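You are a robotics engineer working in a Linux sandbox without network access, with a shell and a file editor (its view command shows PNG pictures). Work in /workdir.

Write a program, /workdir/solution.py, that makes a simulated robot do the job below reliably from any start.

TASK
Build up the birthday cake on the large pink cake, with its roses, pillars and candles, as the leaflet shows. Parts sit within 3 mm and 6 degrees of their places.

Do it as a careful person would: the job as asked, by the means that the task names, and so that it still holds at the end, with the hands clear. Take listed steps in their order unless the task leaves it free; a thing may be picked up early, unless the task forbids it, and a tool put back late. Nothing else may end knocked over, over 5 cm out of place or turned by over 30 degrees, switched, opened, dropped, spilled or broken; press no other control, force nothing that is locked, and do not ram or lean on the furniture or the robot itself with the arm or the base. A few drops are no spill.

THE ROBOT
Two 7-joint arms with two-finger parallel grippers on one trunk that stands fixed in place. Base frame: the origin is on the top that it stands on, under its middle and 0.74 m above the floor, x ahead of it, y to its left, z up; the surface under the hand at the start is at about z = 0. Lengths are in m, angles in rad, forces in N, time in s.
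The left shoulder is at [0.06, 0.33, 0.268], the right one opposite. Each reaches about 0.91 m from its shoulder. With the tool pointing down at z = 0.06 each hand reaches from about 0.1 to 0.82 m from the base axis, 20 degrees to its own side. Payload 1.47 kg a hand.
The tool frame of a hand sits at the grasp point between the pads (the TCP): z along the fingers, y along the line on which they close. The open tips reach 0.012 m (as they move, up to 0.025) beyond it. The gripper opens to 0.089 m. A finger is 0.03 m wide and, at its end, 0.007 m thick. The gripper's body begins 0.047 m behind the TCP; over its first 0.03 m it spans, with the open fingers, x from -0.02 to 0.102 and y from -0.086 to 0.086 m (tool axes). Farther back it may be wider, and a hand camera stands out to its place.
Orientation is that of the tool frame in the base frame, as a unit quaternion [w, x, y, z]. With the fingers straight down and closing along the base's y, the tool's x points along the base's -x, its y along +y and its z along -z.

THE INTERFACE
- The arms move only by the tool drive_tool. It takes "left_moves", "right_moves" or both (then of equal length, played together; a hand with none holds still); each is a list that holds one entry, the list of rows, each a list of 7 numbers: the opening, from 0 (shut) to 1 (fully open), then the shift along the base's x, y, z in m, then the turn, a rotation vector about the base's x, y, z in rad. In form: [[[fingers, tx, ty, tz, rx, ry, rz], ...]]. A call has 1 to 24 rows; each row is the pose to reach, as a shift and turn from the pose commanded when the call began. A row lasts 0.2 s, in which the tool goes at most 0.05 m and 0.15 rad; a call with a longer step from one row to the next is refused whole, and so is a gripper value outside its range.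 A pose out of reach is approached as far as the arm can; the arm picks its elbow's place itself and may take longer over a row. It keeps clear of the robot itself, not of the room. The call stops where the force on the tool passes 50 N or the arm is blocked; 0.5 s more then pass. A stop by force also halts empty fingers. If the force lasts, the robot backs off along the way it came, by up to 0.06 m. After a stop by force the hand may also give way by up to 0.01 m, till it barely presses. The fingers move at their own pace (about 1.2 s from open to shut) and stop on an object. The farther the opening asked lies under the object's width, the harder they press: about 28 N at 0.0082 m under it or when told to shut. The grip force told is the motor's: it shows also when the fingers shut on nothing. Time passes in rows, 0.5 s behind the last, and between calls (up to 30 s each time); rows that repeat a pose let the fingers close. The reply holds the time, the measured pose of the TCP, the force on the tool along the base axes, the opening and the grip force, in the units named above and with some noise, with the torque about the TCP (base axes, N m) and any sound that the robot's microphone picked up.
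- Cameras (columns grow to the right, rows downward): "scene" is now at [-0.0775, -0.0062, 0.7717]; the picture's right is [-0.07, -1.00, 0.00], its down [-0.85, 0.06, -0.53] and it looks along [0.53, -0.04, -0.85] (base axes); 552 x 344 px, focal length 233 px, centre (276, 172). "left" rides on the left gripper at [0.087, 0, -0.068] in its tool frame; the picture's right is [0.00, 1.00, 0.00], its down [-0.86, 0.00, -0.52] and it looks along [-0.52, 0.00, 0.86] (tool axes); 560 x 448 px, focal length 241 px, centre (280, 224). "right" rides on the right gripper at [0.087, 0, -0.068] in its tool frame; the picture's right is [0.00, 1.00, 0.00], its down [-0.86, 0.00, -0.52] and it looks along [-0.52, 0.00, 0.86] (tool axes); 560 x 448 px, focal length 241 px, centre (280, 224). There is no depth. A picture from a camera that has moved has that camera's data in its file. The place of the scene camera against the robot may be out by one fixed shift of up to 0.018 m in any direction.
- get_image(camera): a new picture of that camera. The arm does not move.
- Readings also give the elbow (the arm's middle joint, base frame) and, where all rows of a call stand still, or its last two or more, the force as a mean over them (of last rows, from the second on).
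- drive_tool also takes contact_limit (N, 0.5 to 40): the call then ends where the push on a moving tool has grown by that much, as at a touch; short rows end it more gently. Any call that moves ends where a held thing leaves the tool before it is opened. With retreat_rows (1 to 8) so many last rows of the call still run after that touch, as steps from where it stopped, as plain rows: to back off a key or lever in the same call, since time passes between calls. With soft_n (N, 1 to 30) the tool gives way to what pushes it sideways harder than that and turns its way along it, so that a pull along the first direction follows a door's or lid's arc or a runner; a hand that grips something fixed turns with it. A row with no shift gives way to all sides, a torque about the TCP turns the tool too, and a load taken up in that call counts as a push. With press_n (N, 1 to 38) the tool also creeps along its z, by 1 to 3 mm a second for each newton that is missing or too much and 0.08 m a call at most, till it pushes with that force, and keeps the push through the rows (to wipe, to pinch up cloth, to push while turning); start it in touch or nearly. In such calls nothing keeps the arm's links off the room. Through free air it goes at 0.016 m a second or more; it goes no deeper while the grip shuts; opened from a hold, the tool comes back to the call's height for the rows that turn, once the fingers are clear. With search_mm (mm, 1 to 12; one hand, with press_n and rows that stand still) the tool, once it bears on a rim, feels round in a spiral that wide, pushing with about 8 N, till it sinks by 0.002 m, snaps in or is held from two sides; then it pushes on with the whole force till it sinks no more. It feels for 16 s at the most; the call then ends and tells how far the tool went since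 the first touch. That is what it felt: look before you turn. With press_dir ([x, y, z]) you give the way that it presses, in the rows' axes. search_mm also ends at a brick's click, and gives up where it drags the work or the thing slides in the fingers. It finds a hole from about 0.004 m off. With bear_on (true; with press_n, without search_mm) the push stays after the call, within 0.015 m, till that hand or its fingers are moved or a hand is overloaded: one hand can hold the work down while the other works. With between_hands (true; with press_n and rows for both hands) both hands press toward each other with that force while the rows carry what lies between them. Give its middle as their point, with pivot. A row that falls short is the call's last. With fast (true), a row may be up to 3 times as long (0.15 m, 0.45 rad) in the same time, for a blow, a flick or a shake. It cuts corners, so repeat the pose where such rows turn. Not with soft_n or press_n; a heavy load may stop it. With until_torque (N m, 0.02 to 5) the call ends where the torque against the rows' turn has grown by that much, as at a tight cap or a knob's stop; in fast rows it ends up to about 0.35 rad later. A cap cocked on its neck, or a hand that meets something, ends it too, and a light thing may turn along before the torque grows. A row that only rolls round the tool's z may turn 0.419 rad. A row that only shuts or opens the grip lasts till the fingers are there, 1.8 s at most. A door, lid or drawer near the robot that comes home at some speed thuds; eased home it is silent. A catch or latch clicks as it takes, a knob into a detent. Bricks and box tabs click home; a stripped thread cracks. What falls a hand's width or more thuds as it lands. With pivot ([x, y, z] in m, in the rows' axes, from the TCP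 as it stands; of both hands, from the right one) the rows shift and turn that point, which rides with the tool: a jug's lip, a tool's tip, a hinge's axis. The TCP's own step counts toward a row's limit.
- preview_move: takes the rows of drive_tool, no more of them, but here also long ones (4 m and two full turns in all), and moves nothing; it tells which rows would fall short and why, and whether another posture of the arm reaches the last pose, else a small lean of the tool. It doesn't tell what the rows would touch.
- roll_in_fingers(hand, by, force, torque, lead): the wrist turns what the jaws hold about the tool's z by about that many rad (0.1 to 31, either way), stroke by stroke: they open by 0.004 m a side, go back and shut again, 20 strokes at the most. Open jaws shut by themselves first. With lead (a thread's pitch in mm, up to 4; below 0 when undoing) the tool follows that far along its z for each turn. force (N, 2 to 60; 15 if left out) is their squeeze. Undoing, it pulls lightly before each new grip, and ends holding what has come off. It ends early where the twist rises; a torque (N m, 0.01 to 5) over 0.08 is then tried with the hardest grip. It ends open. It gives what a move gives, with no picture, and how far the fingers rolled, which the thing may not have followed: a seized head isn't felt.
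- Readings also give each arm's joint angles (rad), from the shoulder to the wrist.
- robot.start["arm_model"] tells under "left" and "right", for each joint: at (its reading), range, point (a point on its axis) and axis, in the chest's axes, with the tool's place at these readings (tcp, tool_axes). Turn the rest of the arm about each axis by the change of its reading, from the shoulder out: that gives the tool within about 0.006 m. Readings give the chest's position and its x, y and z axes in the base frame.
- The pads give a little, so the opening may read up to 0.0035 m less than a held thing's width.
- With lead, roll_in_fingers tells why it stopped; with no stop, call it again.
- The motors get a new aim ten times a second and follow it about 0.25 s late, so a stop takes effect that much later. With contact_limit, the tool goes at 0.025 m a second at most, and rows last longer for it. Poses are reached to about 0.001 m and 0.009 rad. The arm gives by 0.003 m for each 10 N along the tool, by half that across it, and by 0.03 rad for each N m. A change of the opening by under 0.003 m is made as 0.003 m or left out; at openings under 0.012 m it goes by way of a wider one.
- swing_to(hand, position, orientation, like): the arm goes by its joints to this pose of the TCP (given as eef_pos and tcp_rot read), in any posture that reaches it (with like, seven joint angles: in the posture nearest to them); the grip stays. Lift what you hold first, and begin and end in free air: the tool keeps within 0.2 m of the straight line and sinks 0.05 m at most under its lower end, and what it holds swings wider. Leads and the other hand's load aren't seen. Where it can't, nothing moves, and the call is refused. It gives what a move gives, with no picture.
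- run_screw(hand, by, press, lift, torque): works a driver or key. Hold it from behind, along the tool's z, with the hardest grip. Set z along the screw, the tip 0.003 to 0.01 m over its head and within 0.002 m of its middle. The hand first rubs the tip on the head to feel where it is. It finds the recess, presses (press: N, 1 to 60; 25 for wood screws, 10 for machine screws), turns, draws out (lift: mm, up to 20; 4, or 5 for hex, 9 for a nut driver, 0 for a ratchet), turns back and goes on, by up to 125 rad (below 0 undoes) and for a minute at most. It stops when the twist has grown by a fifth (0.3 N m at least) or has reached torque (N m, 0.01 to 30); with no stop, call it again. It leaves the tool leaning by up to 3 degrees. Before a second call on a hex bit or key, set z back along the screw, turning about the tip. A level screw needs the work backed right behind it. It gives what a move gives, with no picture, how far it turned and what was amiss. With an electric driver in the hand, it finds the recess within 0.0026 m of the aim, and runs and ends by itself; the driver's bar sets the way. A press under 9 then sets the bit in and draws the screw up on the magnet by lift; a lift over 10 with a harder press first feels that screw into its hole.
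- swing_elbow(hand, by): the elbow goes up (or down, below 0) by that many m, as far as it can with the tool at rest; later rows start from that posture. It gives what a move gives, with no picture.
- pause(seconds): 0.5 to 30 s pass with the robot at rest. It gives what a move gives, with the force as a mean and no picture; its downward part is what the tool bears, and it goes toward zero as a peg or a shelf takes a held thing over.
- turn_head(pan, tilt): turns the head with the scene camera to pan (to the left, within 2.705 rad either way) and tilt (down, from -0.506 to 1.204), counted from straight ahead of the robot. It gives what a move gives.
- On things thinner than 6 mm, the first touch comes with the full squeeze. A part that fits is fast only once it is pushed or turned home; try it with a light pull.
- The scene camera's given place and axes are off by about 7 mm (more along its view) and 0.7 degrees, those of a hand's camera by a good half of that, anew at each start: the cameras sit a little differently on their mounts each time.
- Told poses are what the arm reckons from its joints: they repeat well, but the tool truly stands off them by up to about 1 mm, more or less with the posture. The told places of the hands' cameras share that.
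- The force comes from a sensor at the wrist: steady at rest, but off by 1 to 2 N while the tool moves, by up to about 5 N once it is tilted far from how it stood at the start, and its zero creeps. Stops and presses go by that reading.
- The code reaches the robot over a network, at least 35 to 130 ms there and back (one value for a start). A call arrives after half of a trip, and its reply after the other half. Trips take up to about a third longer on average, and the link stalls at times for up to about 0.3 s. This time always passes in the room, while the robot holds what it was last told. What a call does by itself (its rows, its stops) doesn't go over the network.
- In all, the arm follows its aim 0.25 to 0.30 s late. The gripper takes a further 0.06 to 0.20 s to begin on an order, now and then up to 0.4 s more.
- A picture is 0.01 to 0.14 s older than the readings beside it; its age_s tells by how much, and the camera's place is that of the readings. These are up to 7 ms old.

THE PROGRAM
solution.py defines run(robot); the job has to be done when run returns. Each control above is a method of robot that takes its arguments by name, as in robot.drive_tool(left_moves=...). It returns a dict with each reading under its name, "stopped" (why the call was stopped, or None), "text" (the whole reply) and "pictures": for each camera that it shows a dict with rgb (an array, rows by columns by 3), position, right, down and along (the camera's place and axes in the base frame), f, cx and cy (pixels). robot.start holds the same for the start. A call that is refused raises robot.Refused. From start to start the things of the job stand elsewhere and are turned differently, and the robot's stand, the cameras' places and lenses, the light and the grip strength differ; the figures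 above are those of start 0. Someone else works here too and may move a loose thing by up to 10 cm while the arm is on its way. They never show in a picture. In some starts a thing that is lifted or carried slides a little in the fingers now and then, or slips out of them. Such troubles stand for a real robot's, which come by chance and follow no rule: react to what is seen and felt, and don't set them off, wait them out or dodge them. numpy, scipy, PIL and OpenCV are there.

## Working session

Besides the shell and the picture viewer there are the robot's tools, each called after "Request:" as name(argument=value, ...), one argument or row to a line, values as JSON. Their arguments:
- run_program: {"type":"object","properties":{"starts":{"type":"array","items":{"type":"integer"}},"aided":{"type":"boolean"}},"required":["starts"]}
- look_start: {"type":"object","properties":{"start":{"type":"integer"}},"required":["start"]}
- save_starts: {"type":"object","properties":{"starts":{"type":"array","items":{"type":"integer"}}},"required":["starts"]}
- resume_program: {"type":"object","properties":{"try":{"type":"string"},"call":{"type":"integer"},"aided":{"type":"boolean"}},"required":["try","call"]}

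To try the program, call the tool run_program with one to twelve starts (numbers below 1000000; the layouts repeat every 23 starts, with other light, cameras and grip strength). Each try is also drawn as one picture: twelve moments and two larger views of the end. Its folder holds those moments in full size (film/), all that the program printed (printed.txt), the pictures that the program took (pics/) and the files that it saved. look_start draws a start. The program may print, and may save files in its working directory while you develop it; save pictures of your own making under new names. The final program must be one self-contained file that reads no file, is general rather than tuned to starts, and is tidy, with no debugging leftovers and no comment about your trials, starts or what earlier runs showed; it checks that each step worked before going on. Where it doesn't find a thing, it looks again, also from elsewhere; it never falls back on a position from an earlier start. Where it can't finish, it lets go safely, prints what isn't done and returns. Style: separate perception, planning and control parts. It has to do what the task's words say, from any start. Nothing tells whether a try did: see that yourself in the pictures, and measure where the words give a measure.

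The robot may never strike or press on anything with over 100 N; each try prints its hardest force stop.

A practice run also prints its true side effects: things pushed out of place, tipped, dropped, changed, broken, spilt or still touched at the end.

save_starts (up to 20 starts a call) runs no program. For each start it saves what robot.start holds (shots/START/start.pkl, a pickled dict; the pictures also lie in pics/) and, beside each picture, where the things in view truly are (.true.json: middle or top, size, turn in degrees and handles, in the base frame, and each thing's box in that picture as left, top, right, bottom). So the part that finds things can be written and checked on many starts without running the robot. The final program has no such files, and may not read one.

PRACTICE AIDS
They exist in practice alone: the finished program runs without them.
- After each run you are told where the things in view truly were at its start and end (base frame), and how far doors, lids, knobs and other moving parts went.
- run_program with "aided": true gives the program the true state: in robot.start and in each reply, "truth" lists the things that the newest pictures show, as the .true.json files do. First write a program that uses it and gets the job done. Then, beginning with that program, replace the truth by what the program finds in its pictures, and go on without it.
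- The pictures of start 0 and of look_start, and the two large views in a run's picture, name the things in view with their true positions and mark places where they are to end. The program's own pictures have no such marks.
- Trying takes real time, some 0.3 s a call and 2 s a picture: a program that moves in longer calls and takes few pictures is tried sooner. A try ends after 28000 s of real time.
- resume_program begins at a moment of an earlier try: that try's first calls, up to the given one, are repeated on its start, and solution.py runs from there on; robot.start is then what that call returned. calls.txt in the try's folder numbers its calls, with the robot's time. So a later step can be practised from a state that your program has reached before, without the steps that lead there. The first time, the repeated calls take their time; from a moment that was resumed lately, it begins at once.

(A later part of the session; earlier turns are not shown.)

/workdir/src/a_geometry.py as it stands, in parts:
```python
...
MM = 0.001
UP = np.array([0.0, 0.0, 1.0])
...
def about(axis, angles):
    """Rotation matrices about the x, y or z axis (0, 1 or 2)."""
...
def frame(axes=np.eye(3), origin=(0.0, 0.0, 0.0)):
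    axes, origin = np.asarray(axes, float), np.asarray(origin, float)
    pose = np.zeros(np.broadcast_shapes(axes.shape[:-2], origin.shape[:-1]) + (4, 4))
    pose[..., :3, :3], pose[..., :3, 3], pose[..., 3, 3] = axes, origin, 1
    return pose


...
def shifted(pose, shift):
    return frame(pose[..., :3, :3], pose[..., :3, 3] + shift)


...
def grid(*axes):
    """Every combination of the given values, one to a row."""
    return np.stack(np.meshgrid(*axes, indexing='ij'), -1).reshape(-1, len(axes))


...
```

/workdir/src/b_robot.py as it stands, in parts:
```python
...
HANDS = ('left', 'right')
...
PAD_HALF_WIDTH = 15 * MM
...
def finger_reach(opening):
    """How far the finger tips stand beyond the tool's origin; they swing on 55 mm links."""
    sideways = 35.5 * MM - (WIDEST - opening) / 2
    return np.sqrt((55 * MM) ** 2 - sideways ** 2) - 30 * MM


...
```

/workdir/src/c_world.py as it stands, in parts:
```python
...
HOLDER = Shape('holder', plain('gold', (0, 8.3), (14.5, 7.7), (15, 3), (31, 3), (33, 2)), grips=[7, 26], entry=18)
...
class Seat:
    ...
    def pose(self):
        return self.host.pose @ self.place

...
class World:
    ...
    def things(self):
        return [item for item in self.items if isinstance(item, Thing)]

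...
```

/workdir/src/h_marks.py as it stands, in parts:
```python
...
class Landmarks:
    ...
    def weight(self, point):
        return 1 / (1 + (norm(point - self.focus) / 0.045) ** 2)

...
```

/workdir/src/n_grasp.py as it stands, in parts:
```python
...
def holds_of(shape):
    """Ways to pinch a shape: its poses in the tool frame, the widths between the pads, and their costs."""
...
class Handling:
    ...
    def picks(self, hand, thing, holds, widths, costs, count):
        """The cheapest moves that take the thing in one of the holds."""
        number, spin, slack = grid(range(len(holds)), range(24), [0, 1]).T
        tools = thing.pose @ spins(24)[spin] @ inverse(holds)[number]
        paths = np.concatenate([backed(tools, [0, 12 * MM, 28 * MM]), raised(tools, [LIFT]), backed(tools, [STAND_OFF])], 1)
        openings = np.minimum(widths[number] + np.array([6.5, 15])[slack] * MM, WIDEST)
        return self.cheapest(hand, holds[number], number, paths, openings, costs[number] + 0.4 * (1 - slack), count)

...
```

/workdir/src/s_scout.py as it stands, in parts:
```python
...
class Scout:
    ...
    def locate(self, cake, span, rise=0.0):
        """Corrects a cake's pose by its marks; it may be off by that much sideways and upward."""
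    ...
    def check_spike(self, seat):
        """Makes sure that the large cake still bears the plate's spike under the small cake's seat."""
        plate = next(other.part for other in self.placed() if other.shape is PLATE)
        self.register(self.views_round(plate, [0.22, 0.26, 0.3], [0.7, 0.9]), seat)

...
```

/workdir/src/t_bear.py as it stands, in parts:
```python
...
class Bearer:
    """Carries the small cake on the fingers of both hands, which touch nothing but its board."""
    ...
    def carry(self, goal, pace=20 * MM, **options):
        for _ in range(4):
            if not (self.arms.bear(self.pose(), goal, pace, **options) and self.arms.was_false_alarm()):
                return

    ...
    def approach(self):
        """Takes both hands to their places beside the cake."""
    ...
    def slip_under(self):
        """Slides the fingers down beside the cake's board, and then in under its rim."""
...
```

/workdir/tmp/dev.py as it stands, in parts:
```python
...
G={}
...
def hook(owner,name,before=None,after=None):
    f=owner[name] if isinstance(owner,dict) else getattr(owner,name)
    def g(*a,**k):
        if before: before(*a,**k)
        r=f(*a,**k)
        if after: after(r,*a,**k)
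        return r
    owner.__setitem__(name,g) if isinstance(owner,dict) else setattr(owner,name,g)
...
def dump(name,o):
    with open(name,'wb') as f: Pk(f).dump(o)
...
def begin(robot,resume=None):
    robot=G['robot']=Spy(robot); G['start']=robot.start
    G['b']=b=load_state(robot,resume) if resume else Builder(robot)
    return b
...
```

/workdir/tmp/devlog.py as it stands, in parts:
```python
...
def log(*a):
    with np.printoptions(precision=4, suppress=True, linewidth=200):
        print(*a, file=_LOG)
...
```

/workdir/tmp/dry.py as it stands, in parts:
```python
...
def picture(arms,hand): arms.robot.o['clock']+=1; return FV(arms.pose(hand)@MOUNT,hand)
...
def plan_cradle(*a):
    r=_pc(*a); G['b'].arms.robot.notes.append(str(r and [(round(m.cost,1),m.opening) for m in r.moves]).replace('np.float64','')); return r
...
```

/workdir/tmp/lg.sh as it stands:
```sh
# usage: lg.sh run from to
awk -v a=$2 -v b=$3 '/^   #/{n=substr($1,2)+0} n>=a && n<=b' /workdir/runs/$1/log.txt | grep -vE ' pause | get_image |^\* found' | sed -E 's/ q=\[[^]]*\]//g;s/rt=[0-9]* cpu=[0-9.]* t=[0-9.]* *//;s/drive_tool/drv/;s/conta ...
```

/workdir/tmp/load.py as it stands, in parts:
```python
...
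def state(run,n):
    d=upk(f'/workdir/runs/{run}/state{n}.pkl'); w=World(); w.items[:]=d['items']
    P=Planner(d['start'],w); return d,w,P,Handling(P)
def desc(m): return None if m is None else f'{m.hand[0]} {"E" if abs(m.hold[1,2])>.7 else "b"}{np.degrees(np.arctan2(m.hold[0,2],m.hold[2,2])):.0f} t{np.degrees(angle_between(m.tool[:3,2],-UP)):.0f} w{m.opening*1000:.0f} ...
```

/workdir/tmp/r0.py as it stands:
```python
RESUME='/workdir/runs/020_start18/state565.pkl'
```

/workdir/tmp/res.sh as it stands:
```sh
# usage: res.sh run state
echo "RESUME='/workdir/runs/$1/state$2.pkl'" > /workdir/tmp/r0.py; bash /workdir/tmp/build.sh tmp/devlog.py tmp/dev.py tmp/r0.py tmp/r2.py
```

```bash
cd /workdir && cat tmp/t36.py | head -20; bash tmp/lg.sh 028_start50 746 764 170; bash tmp/lg.sh 028_start50 787 792 170; python3 tmp/t36.py 028_start50 755 758 783 786 856 859; sed -n 55,100p src/c_world.py
```

```text
exec(open('/workdir/tmp/load.py').read())
run=sys.argv[1]; ims=[]
for n in map(int,sys.argv[2:]):
    v=vw(run,n); ims.append(bgr(v))
cv2.imwrite('/workdir/tmp/m.png',np.hstack(ims))
 #746 drv left n=1 d=[0. 0. 0.] p=[0.4039, 0.1274, 0.2936] F=[-0.29, -0.14, -0.49] w=0.0
 #747 sw left p=[0.5472, 0.248, 0.1963] F=[-0.4, -0.1, -0.4] w=0.0
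 #748 sw left p=[0.5873, 0.4712, 0.0956] F=[-0.4, 0.3, -0.4] w=0.0
 #749 drv left n=3 d=[ 0.1 -0.5 -22.7] p=[0.5878, 0.4704, 0.0737] F=[-0.6, -0.1, -0.4] w=0.0
 #750 drv cl=3.0 left n=17 d=[ -0.4 0.3 -22.8] p=[0.5871, 0.4701, 0.051] F=[-0.6, -0.1, -0.4] w=0.0
 #751 drv cl=6.5 left n=24 d=[ 3.000e-01 -1.794e+02 -1.000e-01] p=[0.5869, 0.4477, 0.0511] F=[-0.8, -0.1, -0.9] w=0.0 STOPPED r4 as much as was asked; the commanded pose 
 #752 drv left n=5 d=[ 0. 0. 45.] p=[0.5871, 0.448, 0.0958] F=[-0.4, -0.2, -0.5] w=0.0
== STATE 752 holder 1 t=1114.5 rt=2105
* inspect holder at [0.59 0.416 0.022] err [ 144.2 236.9 -174.1] tilt 49/0
 #753 sw left p=[0.5567, 0.4139, 0.0996] F=[-0.7, 0.0, -0.6] w=0.0
 #756 sw left p=[0.5779, 0.4137, 0.1072] F=[-0.3, -0.4, -0.4] w=0.0
* -> at [0.589 0.432 0.021] err [ 143.3 253.1 -174.7] tilt 52/0 [755, 758]
* plan holder None > None
* NOTE drag
* shoveplan False (np.float64(5.7), 'left', array([0.5865, 0.3987, 0.0509]), array([0. , 0.132]))
* shoveplan True (np.float64(7.0), 'left', array([0.5967, 0.431 , 0.0589]), array([ 0. , -0.192]))
 #759 drv left n=1 d=[0. 0. 0.] p=[0.5778, 0.4135, 0.1072] F=[-0.54, -0.2, -0.47] w=0.0
 #760 sw left p=[0.5864, 0.3979, 0.0961] F=[-0.4, -0.1, -0.2] w=0.0
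 #761 drv left n=3 d=[ 0.1 0.8 -23.2] p=[0.5865, 0.3998, 0.0728] F=[-0.5, 0.0, -0.3] w=0.0
 #762 drv cl=3.0 left n=16 d=[ 0. -1.1 -21.9] p=[0.5866, 0.3987, 0.0511] F=[-0.6, -0.2, -0.1] w=0.0
 #763 drv cl=6.5 left n=24 d=[-1.00e-01 1.32e+02 -2.00e-01] p=[0.5867, 0.5302, 0.051] F=[-0.6, -0.2, -0.5] w=0.0
 #764 drv left n=5 d=[ 0. 0. 45.] p=[0.5864, 0.5304, 0.0956] F=[-0.8, -0.2, -0.7] w=0.0
== STATE 764 holder 1 t=1140.9 rt=2157
* inspect holder at [0.589 0.564 0.021] err [ 143.4 384.6 -174.7] tilt 52/0
 #787 drv left n=1 d=[0. 0. 0.] p=[0.5751, 0.4496, 0.1009] F=[-0.76, -0.01, -0.46] w=0.0
 #788 sw left p=[0.5906, 0.4512, 0.0987] F=[-0.9, 0.2, -0.5] w=0.0
 #789 drv left n=5 d=[ -0.4 -0.3 -36.3] p=[0.5893, 0.4503, 0.0634] F=[-0.7, 0.0, -0.3] w=0.0
 #790 drv cl=3.0 left n=11 d=[ 0.9 0.6 -14. ] p=[0.591, 0.4508, 0.0542] F=[-0.9, 0.0, 0.3] w=0.0 STOPPED r9 as much as was asked; the commanded pose now lies on the row's
 #791 drv press_n=5 press_dir=[0, 0, -1] cl=14.0 left n=24 d=[-28. 104.3 0. ] p=[0.5643, 0.5526, 0.038] F=[0.3, -4.9, 5.3] w=0.0
 #792 drv left n=5 d=[ 0. 0. 45.] p=[0.5626, 0.5551, 0.0801] F=[-0.6, 0.2, -0.4] w=0.0
== STATE 792 holder 1 t=1186.7 rt=2253
* inspect holder at [0.562 0.551 0.019] err [ 115.8 372.2 -177.2] tilt 90/0
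    return Shape(colour + ' rose', [(*row, colour) for row in head] + [(*row, 'white') for row in stem],
                 grips=[10, 29], entry=20)


def plain(colour, *profile):
    return [(*row, colour) for row in profile]


def ring_of_holes(count, radius, first, bore):
    return [(*(radius * direction(np.radians(first + 360 * i / count)))[:2], bore) for i in range(count)]


ROSES = {colour: rose(colour) for colour in ('red', 'yellow')}
PILLAR = Shape('pillar', plain('white', (0, 11.3), (5, 11.3), (12, 8.6), (45, 8.6), (46, 11.3), (50, 11.3),
                               (50, 4.8), (66, 4.8), (72, 1.8)), grips=[3, 22, 33, 48, 61], entry=22)
HOLDER = Shape('holder', plain('gold', (0, 8.3), (14.5, 7.7), (15, 3), (31, 3), (33, 2)), grips=[7, 26], entry=18)
CANDLE = Shape('candle', plain('blue', (0, 2.5), (4, 4.5), (55, 4.5), (57, 3.5)), grips=[14, 24], entry=12)
PLATE = Shape('plate', plain('white', (0, 3), (3, 6), (25, 6), (25, 55.5), (30, 55.5)), grips=[9, 14], entry=9, feet=9)
FOOT = Shape('foot', plain('white', (0, 5), (5, 4.6), (9, 2.5)))
BIG_CAKE = Shape('large cake', plain('pink', (0, 97), (73, 97)) + plain('gold', (73, 115), (77, 115)),
                 ring_of_holes(6, 75, 0, 3.7) + ring_of_holes(4, 40, 45, 5.6))
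SMALL_CAKE = Shape('small cake', plain('white', (0, 53), (51, 53)) + plain('gold', (51, 72), (55, 72)),
                   ring_of_holes(4, 30, 45, 3.7), entry=25)

# The grey board, seen from below. Its racks are (x of each hole, y, height above the table, bore).
MAT_HALF = np.array([0.42, 0.15, 0.005])
MAT_TOP = 2 * MAT_HALF[2]
RACKS = [(range(-375, -264, 55), 110, 32, 3.7), (range(-375, -264, 55), 50, 32, 3.7),
         (range(-365, -199, 55), -110, 34, 5.6), (range(170, 306, 45), 55, 30, 3.7),
         (range(215, 366, 50), 115, 26, 5.0)]
BOARD = Shape('board', plain('grey', (0, 1), (32, 1)), [(x, y, bore) for xs, y, _, bore in RACKS[:4] for x in xs])
STAND_PLACE, STAND_RADIUS, STAND_TOP = np.array([0.29, -0.06, 0]), 36 * MM, 38 * MM

# The leaflet: a sheet on a stand. It leans back by the first angle, or by the second if it lies on its back.
SHEET_HALF = np.array([0, 0.21, 0.1485])
SHEET_LEANS = np.radians([26.8, 50.7])

FEET = BIG_CAKE.holes[6:] + UP * PLATE.length
PLATFORMS = ('board', BIG_CAKE.name, PLATE.name, SMALL_CAKE.name)


def upright(origin, yaw=0.0):
    """The pose of a shape that stands with its top at the origin."""
    return frame(about(2, yaw) @ about(0, np.pi), origin)
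```

View /workdir/tmp/m.png

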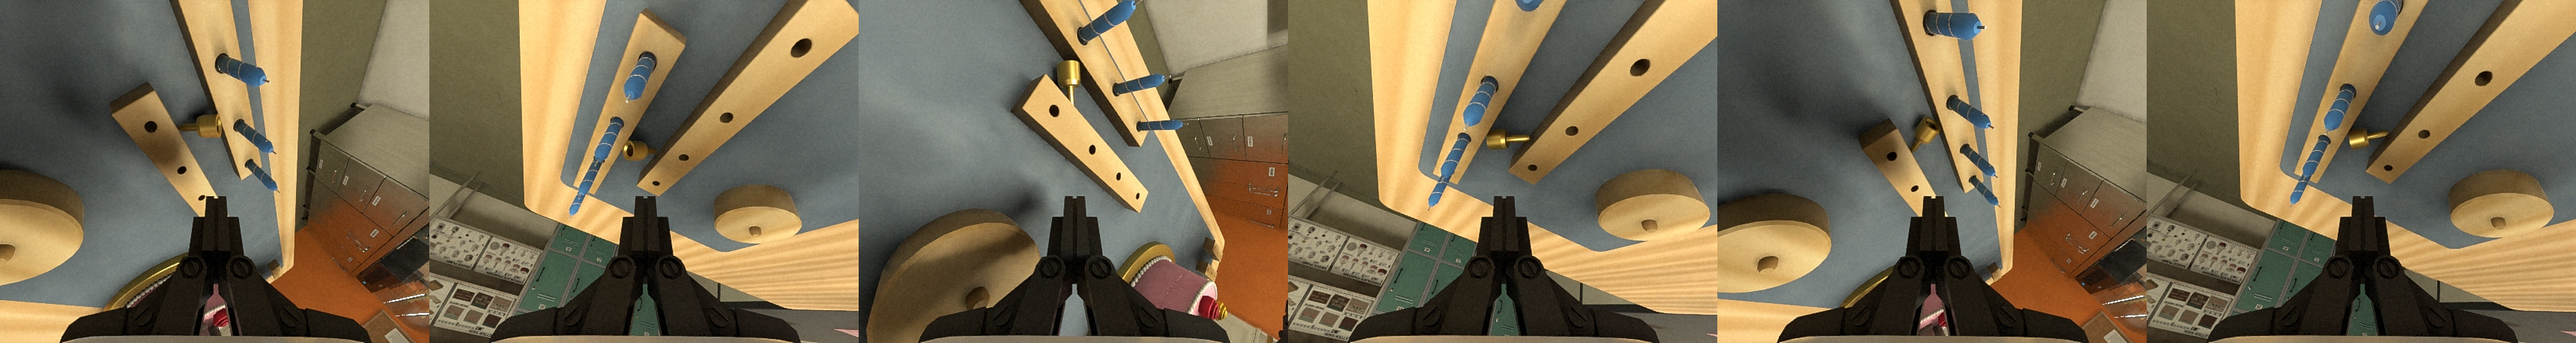

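```bash
cd /workdir && cat tmp/load.py; cat src/g_parts.py
```

```text
import glob,pickle,time,sys,json
exec(''.join(open(f).read() for f in sorted(glob.glob('/workdir/src/[a-x]_*.py'))))
np.set_printoptions(precision=4,suppress=True,linewidth=170)
sys.path.insert(0,'/workdir/tmp')
from tile import tile
from geo import truth
def start(s): return pickle.load(open(f'/workdir/shots/{s}/start.pkl','rb'))
def data(path):
    d=pickle.load(open(path,'rb')); V=[]
    for x in d['views']:
        v=View.__new__(View); v.__dict__.update(x); V.append(v); v.tints=tints_of(v.rgb)
        v.robot=[Box(p,h) if n=='Box' else Ball(p[:3,3],h) for n,p,h in v.robot] if isinstance(v.robot,list) else []
    d['views']=V; return d
def bgr(v): return np.ascontiguousarray(v.rgb[:,:,::-1])
SURV={int(p.split('start')[1].split('/')[0]):p for p in glob.glob('/workdir/runs/011_start*/data.pkl')}
def alltruth(d,s=None):
    T={}
    for v in d['views']:
        for t in v.truth or []: T[(t['name'],tuple(t['centre']))]=t
    return list(T.values())
def readtool(v):
    i=0 if v.hand=='left' else 1; n=len(v.robot)//2
    return v.robot[i*n+17].pose@inverse(hand_boxes(0.0888)[0][0].pose)
def calibrated(s):
    import os
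    d=data(SURV[s]); V=[v for v in d['views'] if v.hand]; f=f'/workdir/tmp/cal{s}.pkl'
    for v in V: v.tool=frame(v.tool[:3,:3],readtool(v)[:3,3])
    if not os.path.exists(f):
        S=[v.past() for v in V]
        pose,m,ok=calibrate(S,find_pink_disc(S,d['mat']))
        for v in V: v.pose=v.tool@m[v.hand]
        if not first_hole_is_red([v.past() for v in V],pose): pose=pose@frame(about(2,np.pi))
        pickle.dump((pose,m),open(f,'wb'))
    d['cake'],d['mounts']=pickle.load(open(f,'rb'))
    for v in V: v.pose=v.tool@d['mounts'][v.hand]
    d['hand']=V; d['scenes']=[View(d['start']['pictures']['scene']),d['views'][-1]]; d['truth']=alltruth(d)
    return d

def laid(s):
    d=calibrated(s); board,lf,casts=pickle.load(open(f'/workdir/tmp/lay{s}.pkl','rb'))
    for v in d['hand']: v.tints=v.tints-casts[v.hand].astype(np.float32)
    w=World(); del w.items[1:]; w.add(board_at(board)); w.add(leaflet_at(lf)); w.add(Thing(BIG_CAKE,d['cake']))
    c=transform(board,STAND_PLACE[None])[0]*[1,1,0]+UP*0.093
    sp,fit=match_holes([v.past() for v in d['hand']],SMALL_CAKE,upright(c),0.02,np.radians(np.arange(0,90,1.0)))
    w.add(Thing(SMALL_CAKE,sp)); d.update(world=w,board=board,leaflet=lf,small=sp,smallfit=fit); return d
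KEY={'red rose':'red sugar','yellow rose':'yellow sugar','pillar':'pillar','holder':'holder','candle':'twist','plate':'separator'}
def centre(t): return t.point((0.039 if t.shape is PLATE else t.shape.length)/2)
def match(t,T):
    c=centre(t); T=[x for x in T if KEY[t.name] in x['name']]
    if not T: return None,np.ones(3),0
    x=min(T,key=lambda x:norm(c-x['centre'])); return x,c-x['centre'],np.degrees(angle_between(t.axis,-UP))-x['tilt']
def draw(im,v,t,col=(255,0,255),k=1,o=(0,0)):
    ol=outline_of(t.shape); tw=v.eye-t.top; i=int(round(angle_between(tw,t.axis)/ol.STEP))
    for p in v.project(t.top+ol.points[i,:48]@axes_along(t.axis,tw).T): cv2.circle(im,tuple(np.round(((p-o+.5)*k-.5)*16).astype(int)),12,col,-1,cv2.LINE_AA,4)
def crop(v,t,half=None,out=150,extra=()):
    p=v.project(t.point(t.shape.length/2)); half=half or int(max(t.shape.length*.75,t.shape.radius*1.3)*v.focal/norm(v.eye-t.top)); o=np.round(p).astype(int)-half; k=out/(2*half)
    M=np.array([[k,0,-o[0]*k+(k-1)/2],[0,k,-o[1]*k+(k-1)/2]],float); im=cv2.warpAffine(bgr(v),M,(out,out),flags=cv2.INTER_CUBIC)
    draw(im,v,t,k=k,o=o)
    for e in extra: draw(im,v,e,(0,255,0),k,o)
    return im
_dev=open('/workdir/tmp/dev.py').read()
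SHAPES={s.name:s for s in (PLATE,*ROSES.values(),CANDLE,PILLAR,HOLDER,BIG_CAKE,SMALL_CAKE,FOOT,BOARD)}
class Upk(pickle.Unpickler):
    def persistent_load(s,p): return SHAPES[p[1]] if p[0]=='shape' else globals()[p[1]] if p[0]=='class' else None
def upk(p): return Upk(open(p,'rb')).load()
def vw(run,n,pose=None):
    v=upk(f'/workdir/runs/{run}/view{n}.pkl'); v.tints=tints_of(v.rgb)-(v.cast if v.cast is not None else 0)
    if pose is not None: v.pose=pose
    return v
def views_of(run): return sorted(int(p.split('view')[1][:-4]) for p in glob.glob(f'/workdir/runs/{run}/view*.pkl'))
def state(run,n):
    d=upk(f'/workdir/runs/{run}/state{n}.pkl'); w=World(); w.items[:]=d['items']
    P=Planner(d['start'],w); return d,w,P,Handling(P)
def desc(m): return None if m is None else f'{m.hand[0]} {"E" if abs(m.hold[1,2])>.7 else "b"}{np.degrees(np.arctan2(m.hold[0,2],m.hold[2,2])):.0f} t{np.degrees(angle_between(m.tool[:3,2],-UP)):.0f} w{m.opening*1000:.0f} c{m.cost:.1f}'
# ======================================================================================
# Perception: the loose parts
# ======================================================================================

SURE_FIT = 0.4
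LOOK_ALIKE = {'yellow': 'gold', 'gold': 'yellow'}


class Outline:
    """Points on a shape's silhouette and on its face, for each angle between its axis and the eye.

    They are given in the shape's frame, turned so that the eye lies toward +x.
    """

    STEP, EDGE_POINTS, FACE_POINTS = np.radians(5), 48, 16

    def __init__(self, shape):
        self.palette = sorted(set(shape.colours))
        corners = np.vstack([[0, 0], np.c_[shape.depths, shape.radii], [shape.length, 0]])
        along = np.r_[0, np.cumsum(norm(np.diff(corners, axis=0)))]
        self.grain = along[-1] / 170
        marks = np.arange(0, along[-1], self.grain)
        depths, radii = (np.interp(marks, along, column) for column in corners.T)
        rings = radii[:, None, None] * circle(96) + depths[:, None, None] * UP
        rows = np.clip(np.searchsorted(along, marks) - 2, 0, len(shape.colours) - 1)
        colours = np.repeat([self.palette.index(shape.colours[row]) for row in rows], rings.shape[1])
        tables = [self.trace(rings, colours, tilt) for tilt in np.arange(0, np.pi + 0.01, self.STEP)]
        self.points, self.normals, self.colours, sizes = (np.array(table) for table in zip(*tables))
        self.weights = np.repeat(sizes / sizes.mean(0), [self.EDGE_POINTS, self.FACE_POINTS], 1) / self.points.shape[1]

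    def trace(self, rings, colours, tilt):
        axes, points = about(1, tilt), rings.reshape(-1, 3)
        flat = (rings @ axes)[..., :2] / self.grain * 2
        flat += 4 - flat.min((0, 1))
        front = np.full((flat.max((0, 1))[::-1] + 5).astype(int), -1, np.int32)
        for i in np.arange(len(rings) - 1)[::1 if tilt < np.pi / 2 else -1]:
            hull = cv2.convexHull(np.round(flat[i:i + 2].reshape(-1, 2)).astype(np.int32))
            cv2.fillConvexPoly(front, hull, int(i))
        mask = (front >= 0).astype(np.uint8)
        rim = max(cv2.findContours(mask, cv2.RETR_EXTERNAL, cv2.CHAIN_APPROX_NONE)[0], key=len)[:, 0]
        picks = np.linspace(0, len(rim), self.EDGE_POINTS, endpoint=False).astype(int)
        tangents = unit(rim[(picks + 4) % len(rim)] - rim[picks - 4])
        inside = np.argwhere(cv2.erode(mask, np.ones((5, 5))))[:, ::-1]
        spots = np.vstack([rim[picks], inside[np.linspace(0, len(inside) - 1, self.FACE_POINTS + 2).astype(int)[1:-1]]])
        ring = front[spots[:, 1], spots[:, 0]]
        nearest = ring * rings.shape[1] + norm(flat[ring] - spots[:, None]).argmin(1)
        places = np.c_[(spots - flat[0, 0]) * self.grain / 2, points[nearest] @ axes[:, 2]] @ axes.T
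        normals = np.c_[-tangents[:, 1], tangents[:, 0], np.zeros(len(picks))] @ axes.T
        return places, normals, colours[nearest], (cv2.arcLength(rim, True), mask.sum())

    def evidence(self, view, tops, axes, spread, by_cake=False):
        """For each pose: the mean support (-1 to 1) that its points get from the view, and the share seen.

        By a cake, white takes on the cake's colour: there faint edges count, and none that lack the part's colour.
        Blue stands out little from the grey mat, so its edges may be fainter too.
        """
        toward = view.eye - tops
        sides = np.round(angle_between(toward, axes) / self.STEP).astype(int)
        turned = np.swapaxes(axes_along(axes, toward), 1, 2)
        points = tops[:, None] + self.points[sides] @ turned
        pixel = (spread * norm(toward) / view.focal)[:, None, None]
        edge, face = np.split(points, [self.EDGE_POINTS], 1)
        outward, depth = self.normals[sides] @ turned, np.clip(1.5 * MM, pixel, 2.2 * pixel)
        places = np.hstack([edge - outward * pixel, edge + outward * pixel, edge - outward * depth, face])
        inner, outer, body = np.split(sample(view.tints, view.project(places)), [self.EDGE_POINTS, 2 * self.EDGE_POINTS], 1)
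        palette = [{'white': 'pale' if by_cake else 'ivory', 'gold': 'shiny'}.get(colour, colour) for colour in self.palette]
        own = np.choose(self.colours[sides], [likeness(colour, body) for colour in palette])
        half, anyhow, bar = (0.15, 0.8, 0.7) if by_cake else (0.2, 1.0, 0.5) if 'blue' in palette else (0.35, 1.1, 0.45)
        edges = contrast(inner, outer, half) * (anyhow + (2 - anyhow) * own[:, :self.EDGE_POINTS]) - bar
        seen = view.sees(points) * self.weights[sides]
        return (np.hstack([edges, own[:, self.EDGE_POINTS:] - 0.6]) * seen).sum(1), seen.sum(1)


outline_of = functools.cache(Outline)


def sphere(count):
    """Directions spread evenly all round."""
    steps = np.arange(count) + 0.5
    return direction(steps * np.pi * (3 - 5 ** 0.5), np.arcsin(1 - 2 * steps / count))


class Fitter:
    """Fits a shape to several views. With platforms it has to rest on them or on the table; without, it is by a cake."""

    def __init__(self, shape, views, random, platforms=None):
        self.shape, self.views, self.random, self.platforms = shape, views, random, platforms

    def unrest(self, tops, axes):
        """How far each pose floats or sinks in, from 0 to 1; an upright part may stand in a hole."""
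        if self.platforms is None or self.shape is PLATE:
            return 0
        rings = tops[:, None] + axes[:, None] * self.shape.depths[:, None]
        lowest = rings[..., 2] - self.shape.radii * norm(axes[:, :2])[:, None]
        floating = (lowest - level_under(rings, self.platforms)).min(1)
        sunk = (level_under(rings, self.platforms[:1]) - lowest).max(1)
        for solid in self.platforms[1:]:
            inside = (0.5 * self.shape.radii - solid.distance(rings)).max(1)
            sunk = np.maximum(sunk, inside * ramp(axes[:, 2], -0.998, -0.99))
        miss = np.maximum(np.maximum(floating, sunk) - 0.5 * MM, 0)
        return miss / (miss + 4 * MM)

    def support(self, tops, axes, spread=1.0):
        """How well the views bear out each pose, and how much of it they show; both summed over the views."""
        total, seen = np.sum([outline_of(self.shape).evidence(view, tops, axes, spread, self.platforms is None)
                              for view in self.views], 0)
        return total - 0.3 * len(self.views) * self.unrest(tops, axes), seen

    def refine(self, pose, shift, turn, stiffness=0.0, spread=1.0, rounds=12):
        """The best pose near the given one, its support, and its fit (about 0.5 for a true part, 0 for none).

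        `shift` and `turn` tell how far off the pose may be, and `stiffness` how much it is to be trusted.
        """
        scale = np.r_[np.full(3, shift), np.broadcast_to(turn, 2)]

        def unpack(values):
            axes = unit(pose[:3, 2] + (values * scale)[..., 3:] @ pose[:3, :2].T)
            return pose[:3, 3] + (values * scale)[..., :3] + (pose[:3, 2] - axes) * self.shape.middle, axes

        def score(values):
            return self.support(*unpack(values), spread)[0] - stiffness * np.log1p(norm(values) ** 2)

        top, axis = unpack(search(score, np.zeros(5), np.ones(5), self.random, rounds)[0])
        total, seen = self.support(top[None], axis[None], spread)
        return frame(axes_along(axis, pose[:3, 0]), top), total[0], total[0] / (seen[0] + 0.25 * len(self.views) ** 0.5)

    def any_way(self, spot):
        """The pose of a part whose middle lies near the spot, and its fit. Poses of easy rest are favoured."""
        shape, axes = self.shape, np.vstack([-UP, UP, sphere(260)])
        axes = axes[axes[:, 2] < {PLATE: -0.8, CANDLE: 0.3}.get(shape, 2)]
        depths = shape.middle + shape.length * (np.linspace(-0.3, 0.3, 5) if shape.length > 0.05 else np.zeros(1))
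        tops = spot - axes * depths[:, None, None]
        scores = self.support(tops.reshape(-1, 3), np.tile(axes, (len(depths), 1)), 2.0)[0].reshape(tops.shape[:2])
        poses, scores = frame(axes_along(axes), tops[scores.argmax(0), range(len(axes))]), scores.max(0)
        rough = []
        while len(rough) < 4 and np.isfinite(scores.max()):
            best = scores.argmax()
            scores[angle_between(axes, axes[best]) < 0.9] = -np.inf
            rough.append(self.refine(poses[best], 3 * MM, 0.2, spread=1.4, rounds=6))
        free = self.refine(max(rough, key=lambda entry: entry[1])[0], 1.5 * MM, 0.12)
        if abs(free[0][2, 2]) < 0.6:
            free = max(free, self.refine(shape.reversed(free[0]), 2 * MM, 0.1), key=lambda entry: entry[1])
        found = [(1.0, free)]
        for pose in poses[np.abs(axes[:, 2]) == 1]:
            found.append((1.15 if pose[2, 2] < 0 else 1.03, self.refine(pose, 3 * MM, 0, rounds=9)))
        if abs(free[0][2, 2]) < 0.6:
            flat = frame(axes_along(free[0][:3, 2] * [1, 1, 0], UP), free[0][:3, 3] + UP * free[0][2, 2] * shape.middle)
            found.append((1.1, self.refine(flat, 2 * MM, (0, 0.1), rounds=9)))
        pose, _, fit = max(found, key=lambda entry: entry[0] * entry[1][1])[1]
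        return pose, fit


def nearest_views(views, spot, count=8):
    return sorted((view for view in views if view.sees(spot, 15 * MM)), key=lambda view: norm(view.eye - spot))[:count]


def coloured_spots(views, colour, cells, size, count):
    """The cells (x, y, z, 3) at which most views show a blob of the colour, best first."""
    votes = pooled(views, [likeness(colour, view.tints) for view in views], cells, 1.0)
    step = norm(cells[1, 0, 0] - cells[0, 0, 0])
    votes = ndimage.gaussian_filter(votes, size / step / 2, mode='constant')
    peaks = np.argwhere((votes == ndimage.maximum_filter(votes, 1 + 2 * int(size / step + 0.5))) & (votes > 0.12))
    peaks = peaks[np.argsort(-votes[tuple(peaks.T)])[:count]]
    return cells[tuple(peaks.T)]


def find_parts(shape, views, cells, world, count, random, hunches=()):
    """Parts of a shape that the world does not hold yet, as (fit, thing), best first.

    About `count` are expected; `hunches` are spots to try besides those that the colour points to.
    """
    colour, size = shape.colours[0], min(shape.radius, 25 * MM)
    alike = [solid for item in world.items for solid in item.solids_of(colour, LOOK_ALIKE.get(colour, colour))]
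    plain_views = [view.past(world.solids()) for view in views]
    views = [view.blind_to(alike) for view in plain_views]
    spots, found = coloured_spots(views, colour, cells, size, 2 * count + 3), []
    for spot, usable in [(spot, views) for spot in spots] + [(spot, plain_views) for spot in hunches]:
        near = nearest_views(usable, spot)
        if len(near) >= 2 and not (count and any(fit > SURE_FIT and thing.distance(spot) < 0 for fit, thing in found)):
            pose, fit = Fitter(shape, near, random, world.platforms(spot, 0.08)).any_way(spot)
            found.append((fit, Thing(shape, pose)))
    kept = []
    for fit, thing in sorted(found, key=lambda entry: -entry[0]):
        if min(item.distance(thing.middle) for item in world.items + [other for _, other in kept]) > 3 * MM:
            kept.append((fit, thing))
    return kept
```

```bash
cd /workdir && python3 tmp/sum.py 020 4 | tr ' ' '\n' | tail -32 | tr '\n' ' '; echo; grep -E '^\* (inspect holder|  ->|plan holder|shoveplan)' runs/020_start4/log.txt | tail -22 | cut -c1-140; echo; grep -E '^\* (inspect holder|  ->|plan holder)' runs/028_start50/log.txt | grep -A2 'inspect holder' | head -14 | cut -c1-140; grep -n "def inspect" -A32 src/s_scout.py
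```

```text
refused@369 p lay@397 touch3@414 p p p R MOVED(separator)@554 MOVED(separator)@562 MOVED(separator)@574 PLATE MOVED(small)@618 SMALL@621 h h h lay@733 refused@744 touch3@749 held(42.4,0/0,0.80)@776 h R c held(1.7,0/0,0.42)@849 c held(41.6,1/0,0.49)@884 c c R R DONE@941 
*   -> at [ 0.368 -0.047  0.046] err [-0.3 -0.4  0.4] tilt 0/0 [462, 466]
*   -> at [ 0.607 -0.28   0.036] err [-0.2 -0.4  0.5] tilt 1/0 [498, 501]
*   -> at [ 0.505 -0.04   0.029] err [-0.3 -0.2 -0.9] tilt 0/0 [536, 539]
* inspect holder at [0.591 0.437 0.023] err [ 18.5 144.   -4.4] tilt 49/0
*   -> at [0.591 0.438 0.022] err [  34.7 -124.2   -4.6] tilt 48/0 [624, 627]
* inspect holder at [0.556 0.562 0.027] err [-0.2  0.2 -0. ] tilt 0/0
*   -> at [0.556 0.562 0.027] err [-16.9 269.1  -0. ] tilt 0/0 [630, 633]
* plan holder l b0 t0 w31 c0.3 > l b0 t0 w25 c1.3
* inspect holder at [0.646 0.22  0.027] err [ 72.8 -72.6  -0. ] tilt 0/0
*   -> at [0.646 0.221 0.027] err [-0.1  0.6  0. ] tilt 0/0 [666, 669]
* plan holder l b0 t0 w31 c0.3 > l b0 t0 w25 c1.3
* inspect holder at [0.572 0.294 0.026] err [-1.   0.8 -1. ] tilt 0/0
*   -> at [0.573 0.293 0.027] err [-0.2  0.3 -0. ] tilt 0/0 [701, 704]
* plan holder l b0 t0 w31 c0.6 > l b0 t0 w25 c1.6
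* plan holder l b-100 t53 w22 c3.9 > None
* inspect holder at [0.604 0.229 0.019] err [ 158.1   50.1 -177. ] tilt 90/0
*   -> at [0.603 0.23  0.019] err [ 156.8   51.1 -177.4] tilt 90/0 [755, 758]
* plan holder l b90 t0 w31 c2.0 > l b90 t90 w25 c3.5
*   -> at [0.62  0.515 0.038] err [ -0.3 100.4  -1. ] tilt 0/0 [792, 795]
*   -> at [0.62  0.415 0.039] err [-0.1 50.2 -0.4] tilt 0/0 [829, 832]
*   -> at [0.62  0.466 0.038] err [ -0.3 100.7  -1. ] tilt 0/0 [862, 865]
*   -> at [0.62  0.366 0.038] err [-0.1  0.6 -1. ] tilt 0/0 [898, 901]

* inspect holder at [0.592 0.438 0.022] err [ 19.3 144.6  -5.5] tilt 52/0
*   -> at [0.59  0.438 0.022] err [ 17.4 145.3  -5.1] tilt 49/0 [631, 634]
* inspect holder at [0.556 0.563 0.027] err [-1.740e+01  2.696e+02 -1.000e-01] tilt 0/0
*   -> at [0.556 0.562 0.027] err [-16.7 268.9  -0. ] tilt 0/0 [637, 640]
* plan holder l b0 t0 w31 c0.3 > l b0 t0 w25 c1.3
* inspect holder at [0.646 0.219 0.026] err [-0.5 -0.6 -0.9] tilt 0/0
*   -> at [0.646 0.22  0.027] err [ 0.2 -0.1 -0.1] tilt 0/0 [674, 677]
* plan holder l b0 t0 w31 c0.3 > l b0 t0 w25 c1.3
* inspect holder at [0.571 0.293 0.026] err [-1.5  0.  -0.9] tilt 0/0
*   -> at [0.573 0.293 0.026] err [ 0.1 -0.1 -0.7] tilt 0/0 [711, 714]
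* plan holder l b0 t0 w31 c0.6 > l b0 t0 w25 c1.6
--
* inspect holder at [0.59  0.416 0.022] err [ 144.2  236.9 -174.1] tilt 49/0
*   -> at [0.589 0.432 0.021] err [ 143.3  253.1 -174.7] tilt 52/0 [755, 758]
169:    def inspect(self, thing):
170-        """Looks at a loose part from two sides, or more if it shows poorly, and corrects its pose; returns the views."""
171-        shape, views, fit = thing.shape, [], 0.0
172-        points = thing.top + np.outer(np.linspace(0, 0.7 * shape.length, 4), thing.axis) + UP * min(shape.radius, 5 * MM)
173-        cells = self.cells(thing.middle, np.full(2, 0.02 + shape.radius), thing.middle[2] + np.arange(-5, 6) * 4 * MM, 4 * MM)
174-        while len(views) < 2 or (len(views) < 4 and -NO_FIT < fit < CLEAR_FIT):
175-            views.append(self.look_at(HANDS, points, self.world.solids([thing]), views, 0.14 + 1.2 * shape.radius + np.array([0, 0.04, 0.09]),
176-                                      [0.85 if len(views) < 2 else 0.55, 0.65, 1.1, 1.35]))
177-            if len(views) > 1:
178-                found = find_parts(shape, views, cells, self.world.without(thing), 0, self.random, [thing.middle])
179-                fit, seen = found[0] if found else (-1.0, None)
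180-        if fit < (NO_FIT if self.doubts(thing) else FAINT_FIT):
181-            self.phantoms.append(thing)
182-            self.forget(thing)
183-        thing.place(seen.pose)
184-        return views
185-
186-    def check(self, thing, views):
187-        """Corrects a loose part's pose with the help of the last view. It has to show there, unless it has been found anew."""
188-        views, platforms = [view.past(self.world.solids([thing])) for view in views], self.world.platforms(thing.middle, 0.08)
189-        fit = Fitter(thing.shape, views[-1:], self.random, platforms).refine(thing.pose, 1.5 * MM, 0.05, 0.02, rounds=5)[2]
190-        if fit < NO_FIT and views[-1].sees(thing.middle, thing.shape.radius) and not self.doubts(thing):
191-            self.phantoms.append(thing)
192-            self.forget(thing)
193-        fitter = Fitter(thing.shape, views, self.random, platforms)
194-        level, plumb = abs(thing.axis[2]) < 1e-6, abs(thing.axis[2]) > 1 - 1e-6
195-        thing.place(fitter.refine(thing.pose, 1.2 * MM, 0 if plumb else (0 if level else 0.06, 0.06), 0.02)[0])
196-
197-    def search(self, shape, spot):
198-        """Looks for a missing part round the spot, and then all over the table, where in the end a faint trace will do."""
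199-        heights = np.arange(1, max(thing.summit for thing in self.world.things()) / 5 / MM + 6) * 5 * MM
200-        near = spot, np.full(2, 0.17), (0.24, 0.36), [(3, 0.25), (2, 0.25)]
201-        far = self.board[:3, 3], SEARCHED_HALF + 0.1, (0.3, 0.45), [(8, 0.25), (4, FAINT_FIT), (4, 0.0)]
```

```bash
cd /workdir && cat > tmp/t85.py <<'E'
exec(open('/workdir/tmp/load.py').read())
def skewed_holds(shape,skews):
    holds, widths, costs = holds_of(shape)
    number, skew = grid(range(len(holds)), np.radians(skews)).T; number=number.astype(int)
    pinch=frame(origin=np.outer(finger_reach(widths[number]),UP))
    return frame(about(2,skew))@holds[number], np.round(widths[number]+2*PAD_HALF_WIDTH*np.abs(np.sin(skew)),3), costs[number]+1+2*np.abs(skew)
run='028_start50'
S=sorted(int(p.split('state')[1][:-4]) for p in glob.glob(f'runs/{run}/state*.pkl'))
for n in [x for x in S if x>=745]:
    d,w,P,H=state(run,n); t=[t for t in w.things() if t.shape is HOLDER and t.top[2]<.1]
    if not t or abs(t[0].middle[1]-.44)>.03: continue
    t=t[0]; out=[n,np.round(t.middle,3),np.round(t.axis,2)]
    for hs in (holds_of(HOLDER),skewed_holds(HOLDER,[-15,15]),skewed_holds(HOLDER,[-30,30])):
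        t0=time.time(); p=H.picks('left',t,*hs,25); out.append(f'| {len(p)} {desc(p[0]) if p else None} {time.time()-t0:.0f}s')
    print(*out)
print([ (s.__class__.__name__,np.round(s.pose[:3,3],3),getattr(s,'half',None)) for it in w.items if it.name=='board' for s in it.solids])
E
OMP_NUM_THREADS=1 python3 tmp/t85.py; sed -n 12,75p src/b_robot.py
```

```text
745 [0.596 0.439 0.026] [-0.76 -0.06 -0.65] | 0 None 1s | 0 None 2s | 0 None 1s
752 [0.596 0.416 0.026] [-0.76 -0.06 -0.65] | 0 None 1s | 0 None 2s | 2 l b-78 t31 w46 c6.3 2s
780 [0.593 0.454 0.019] [-0.76 -0.65  0.  ] | 0 None 1s | 0 None 1s | 0 None 1s
807 [0.593 0.451 0.02 ] [-0.72 -0.61 -0.32] | 0 None 1s | 0 None 1s | 0 None 1s
853 [0.594 0.446 0.026] [-0.7  -0.32 -0.63] | 0 None 1s | 1 l b-100 t54 w39 c4.4 2s | 4 l b-56 t12 w38 c4.8 2s
880 [0.589 0.459 0.019] [-0.64 -0.77  0.  ] | 0 None 1s | 0 None 1s | 0 None 1s
908 [0.59  0.456 0.018] [-0.58 -0.81  0.  ] | 0 None 1s | 0 None 1s | 0 None 1s
[('Box', array([0.503, 0.15 , 0.005]), array([0.42 , 0.15 , 0.005])), ('Box', array([ 0.613, -0.17 ,  0.016]), array([0.073 , 0.0145, 0.016 ])), ('Box', array([ 0.553, -0.17 ,  0.016]), array([0.073 , 0.0145, 0.016 ])), ('Box', array([ 0.393, -0.132,  0.017]), array([0.1005, 0.0145, 0.017 ])), ('Box', array([0.558, 0.388, 0.015]), array([0.0855, 0.0145, 0.015 ])), ('Box', array([0.618, 0.44 , 0.013]), array([0.093 , 0.0145, 0.013 ])), ('Cylinder', array([0.443, 0.44 , 0.019]), 0.019)]


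def finger_reach(opening):
    """How far the finger tips stand beyond the tool's origin; they swing on 55 mm links."""
    sideways = 35.5 * MM - (WIDEST - opening) / 2
    return np.sqrt((55 * MM) ** 2 - sideways ** 2) - 30 * MM


def hand_boxes(opening):
    """The hand in the tool frame, as two lists of boxes: the fingers and the rest."""
    gap, tip = opening / 2 / MM, finger_reach(opening) / MM
    knuckle = np.array([46, -44]) + np.array([32, -21]) * opening / WIDEST

    def block(centre, half, axes=np.eye(3)):
        return Box(frame(axes, np.array(centre) * MM), np.array(half) * MM)

    def link(side, a, b, half_x, half_y):
        ends = [np.array([0, side * y, z]) * MM for y, z in (a, b)]
        return Box.between(*ends, half_x * MM, half_y * MM)

    fingers, rest = [], []
    for side in (-1, 1):
        fingers += [block((0, side * (gap + 3.5), tip - 19), (15, 3.5, 19)),
                    block((0, side * (gap + 8.5), tip - 27), (9, 4.5, 18))]
        rest += [link(side, (gap + 10, tip - 47), (20, -68), 15, 7),
                 link(side, (gap + 13, tip - 45), knuckle, 9, 9),
                 link(side, knuckle, (35, -85), 9, 9),
                 block((0, side * 47, -165), (10, 10, 10))]
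    rest += [block((-15, 0, -53), (6, 50, 6)), block((25, 0, -53), (6, 50, 6)),
             block((4.5, 0, -66), (27, 51, 19)), block((0, 0, -112), (37, 50, 37)),
             block((-44, 0, -100), (14, 17, 20)), block((0, 0, -225), (40, 40, 78)),
             block((95, 0, -82), (16, 16, 16), MOUNT[:3, :3]),
             Box.between(np.array([85, 0, -92]) * MM, np.array([38, 0, -124]) * MM, 7 * MM, 7 * MM)]
    return fingers, rest


@functools.lru_cache(64)
def hand_balls(opening):
    """The hand as balls (x, y, z, radius) in the tool frame; all but the fingers get some slack."""
    fingers, rest = hand_boxes(opening)
    corners = grid([-14 * MM, 14 * MM], np.outer([-1, 1], opening / 2 + np.array([1, 6]) * MM).ravel(),
                   [finger_reach(opening) - 1 * MM], [1 * MM])
    return np.vstack([corners] + [box.balls() for box in fingers] + [box.balls() + [0, 0, 0, 3 * MM] for box in rest])


class Arm:
    """Kinematics of one arm, from the model in the start reading."""

    LIMIT_MARGIN = np.array([0.3, 0.15, 0.3, 0.15, 0.35, 0.12, 0.4])
    COLUMN = [(0, 0.11), (0.08, 0.07), (0.14, 0.07), (0.2, 0.07), (0.26, 0.075)]
    UPPER_ARM = [(0, 82), (0.17, 82), (0.35, 82), (0.35, 40), (0.35, 0), (0.6, 0)]
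    BALL_RADII = np.array([56, 56, 56, 56, 56, 60, 60, 60, 60, 60, 85, 70, 62, 62, 70, 58, 58, 58]) * MM

    def __init__(self, start, hand):
        model = start['arm_model'][hand]
        chest = frame(np.array(start['chest axes']).T, start['chest position'])
        self.low, self.high = np.array(model['range']).T
        self.points = transform(chest, np.array(model['point']))
        self.axes = unit(np.array(model['axis']) @ chest[:3, :3].T)
        tool_axes = rotation(rotation_vector(np.array(model['tool_axes']).T))
        self.tool = chest @ frame(tool_axes, model['tcp'])
        self.tool, self.points, self.axes = (x[0] for x in self.forward(-np.array([model['at']])))
        self.shoulder = self.points[1]
        self.column = np.array([[*(self.shoulder - UP * drop), radius] for drop, radius in self.COLUMN])
```

```bash
cd /workdir && cat tmp/r2.py; cat > tmp/r2.py <<'E'
def tr():
    t=[x for x in G['robot'].truth or [] if 'small white' in x['name']]
    return t and (t[0]['centre'],t[0].get('tilt'),t[0].get('yaw'),{k:v for k,v in t[0].items() if k in('axis','up','quat','axes')})
def run(robot):
    b=begin(robot,RESUME); sc=b.scout; seat=sc.seats[3][0]
    hook(Arms,'drive',after=lambda r,*a,**k:log('* T',tr()))
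    sc.check_spike(seat); sc.locate(sc.small,20*MM)
    plan=plan_cradle(b.handling,sc.small,seat); dump('plan.pkl',(plan.way,[tuple(m) for m in plan.moves],sc.small.pose))
    B=Bearer(b.arms,sc.small,plan); B.approach(); B.slip_under()
    for h in HANDS: b.arms.rested=True; b.arms.picture(h)
    B.carry(shifted(B.way[0],UP*14*MM),2*MM); B.weight()
    for h in HANDS: b.arms.picture(h)
    print(tr())
    for _ in range(4): B.weight()
    print(tr()); log([x for x in G['robot'].truth if 'small white' in x['name']])
E
bash tmp/res.sh 028_start63 523; sed -n 1,117p src/h_marks.py
```

```text
def run(robot):
    b=begin(robot,globals().get('RESUME'))
    try: b.build()
    except Exception: log(traceback.format_exc()); print(traceback.format_exc()[-300:])
    save_state(b,'end'); b.finish(); print(b.undone()); log('* NOTE','DONE' if not b.undone() else 'UNDONE')
2907 solution.py
# ======================================================================================
# Perception: a part over its seat
# ======================================================================================

class Landmarks:
    """The free holes of a cake and the parts on it; those near the focus count most."""

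    def __init__(self, cake, holes, parts, focus):
        self.centres, self.bores = cake.holes()[holes], cake.shape.bores[holes]
        self.top, self.parts, self.focus = cake.top, parts, focus

    def weight(self, point):
        return 1 / (1 + (norm(point - self.focus) / 0.045) ** 2)

    def evidence(self, view, motions):
        """How well the view bears out each motion (n, 4, 4) of the cake, and how much of the marks it shows."""
        total, shown = np.zeros(len(motions)), 0.0
        width = max(0.6 * MM, 0.9 * norm(view.eye - self.focus) / view.focal)
        for centre, bore in zip(self.centres, self.bores):
            rings = centre + np.array([bore - width, bore + width])[:, None, None] * circle(24)
            seen = view.sees(transform(motions, rings[1])) * self.weight(centre) / 24
            inner, outer = (sample(view.tints, view.project(transform(motions, ring)))[..., 0] for ring in rings)
            total += (np.sqrt(np.clip(1 - np.exp(inner - outer), 0, 0.6)) * seen).sum(1) - 0.15 * seen.sum(1)
            shown += seen.sum(1).mean()
        for part in self.parts:
            poses, weight = motions @ part.pose, 0.4 * self.weight(part.middle)
            support, seen = outline_of(part.shape).evidence(view, poses[:, :3, 3], poses[:, :3, 2], 1.0)
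            total, shown = total + weight * support, shown + weight * seen.mean()
        return total, shown

    def offset(self, view, span=5 * MM):
        """How far, across the line of sight, the marks show from where they should; the fit; and how much shows."""
        across, shift = axes_along(self.focus - view.eye)[:, :2], np.zeros(3)
        for half in (span, 1.2 * MM):
            shifts = shift + grid(*[np.linspace(-half, half, 13)] * 2) @ across.T
            total, shown = self.evidence(view, frame(origin=shifts))
            weights = np.maximum(total - total.max() + 0.08 * abs(total.max()), 0) + 1e-12
            shift = shifts[total.argmax()] if half == span else weights @ shifts / weights.sum()
        return shift, total.max() / (shown + 0.1), shown

    def motion(self, views, span, turn, rise, random):
        """The motion of the cake, by about that shift, turn and rise at most, that the views bear out best; and the fit."""
        def motions(values):
            return frame(about(2, values[..., 3]), self.top + values[..., :3]) @ frame(origin=-self.top)

        def score(values):
            return sum(self.evidence(view, motions(values))[0] for view in views)

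        steps = np.array([2.5 * MM, 2.5 * MM, 3 * MM, 3 * MM / norm(self.centres - self.top).max(initial=0.075)])
        counts = np.floor(np.array([span, span, rise, turn]) / steps)
        tries = grid(*(np.arange(-count, count + 1) for count in counts)) * steps
        best = tries[np.concatenate([score(some) for some in np.array_split(tries, 1 + len(tries) // 2000)]).argmax()]
        values, total = search(score, best, steps * [0.5, 0.5, 0.5 if rise else 1e-4, 0.5], random, 7, 60)
        return motions(values), total / (0.1 + sum(self.evidence(view, motions(values[None]))[1] for view in views))


def common_shift(views, offsets, focus):
    """The level shift of a cake that best explains the offsets seen in the views."""
    across = np.vstack([axes_along(focus - view.eye)[:, :2].T for view in views])
    seen = np.sum(across * np.repeat(offsets, 2, 0), 1)
    return np.r_[np.linalg.solve(across[:, :2].T @ across[:, :2] + 0.05 * np.eye(2), across[:, :2].T @ seen), 0]


def fit_held(shape, views, pose, tool, random, trust):
    """The pose of a part in a hand. It is taken to have slid only if that fits better by `trust`.

    A pillar, whose ends look much alike, is also tried the other way round.
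    """
    fitter, across = Fitter(shape, views, random), tool[:3, 1]
    pad = transform(tool, UP[None] * (finger_reach(0.02) - 8 * MM))[0]
    pad = pose[:3, 3] + pose[:3, 2] * np.clip((pad - pose[:3, 3]) @ pose[:3, 2], 0, shape.length)
    tight, loose = np.array([[0.8 * MM, 0.5 * MM, 0.8 * MM, 0.02, 0.012], [5.5 * MM, 0.7 * MM, 5.5 * MM, 0.27, 0.02]])

    def unpack(values):
        turns = rotation(values[:, 3:] @ [across, np.cross(across, pose[:3, 2])])
        return pad + turns @ (pose[:3, 3] - pad) + values[:, :3] @ tool[:3, :3].T, turns @ pose[:3, 2]

    def score(values, scale, spread=1.0):
        return fitter.support(*unpack(values), spread)[0] - 0.01 * norm(values / scale) ** 2

    shifts = np.arange(-5, 6) * 2 * MM
    slides = grid(shifts, [0], shifts, np.radians(np.arange(-40, 41, 4)), [0])
    kept = search(functools.partial(score, scale=tight), np.zeros(5), tight, random, 8)
    slid = search(functools.partial(score, scale=loose), slides[score(slides, loose, 1.6).argmax()], 1.4 * tight, random, 10)
    tops, axes = unpack((slid if slid[1] > kept[1] + trust else kept)[0][None])
    found = frame(axes_along(axes[0], pose[:3, 0]), tops[0])
    if shape is PILLAR:
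        other, support, _ = fitter.refine(shape.reversed(found), 1.5 * MM, 0.02, 0.02)
        if support > max(slid[1], kept[1]) + 0.1:
            return other
    return found


def height_over_seat(views, seat):
    """How far a part that stands in a seat is from home, and the fit."""
    heights = np.arange(-3 * MM, seat.shape.entry, 0.25 * MM)
    tops = seat.pose[:3, 3] + np.outer(heights, UP)
    total, seen = Fitter(seat.shape, views, None).support(tops, np.tile(-UP, (len(tops), 1)))
    fits = ndimage.gaussian_filter1d(total / (seen + 0.25), 1.5)
    return heights[fits.argmax()], fits.max()


def turn_to_feet(views, plate):
    """The pose of a held plate, turned about its axis so that its feet lie where they show from the side; and the fit."""
    turns, total, seen = np.radians(np.arange(-45, 45, 0.5)), 0, 0.5
    feet = transform(plate @ frame(about(2, turns)), FEET).reshape(-1, 3)
    for view in views:
        shifts = grid(np.arange(-6, 7) * 0.7 * MM, np.arange(-6, 7) * MM) @ axes_along(plate[:3, 3] - view.eye, plate[:3, 2])[:, [1, 0]].T
        body = outline_of(PLATE).evidence(view, plate[:3, 3] + shifts, np.tile(plate[:3, 2], (len(shifts), 1)), 1.0)[0]
        likely = np.argsort(-body)[:12]
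        found = np.array([outline_of(FOOT).evidence(view, feet + shift, np.tile(plate[:3, 2], (len(feet), 1)), 1.0, True)
                          for shift in shifts[likely]]).reshape(len(likely), 2, -1, 4).sum(3)
        total, seen = total + (found[:, 0] + body[likely, None] - body.max()).max(0), seen + found[:, 1].mean()
    fits = ndimage.gaussian_filter1d(total / seen, 1.5, mode='wrap')
    return plate @ frame(about(2, turns[fits.argmax()])), fits.max() - np.median(fits)
```

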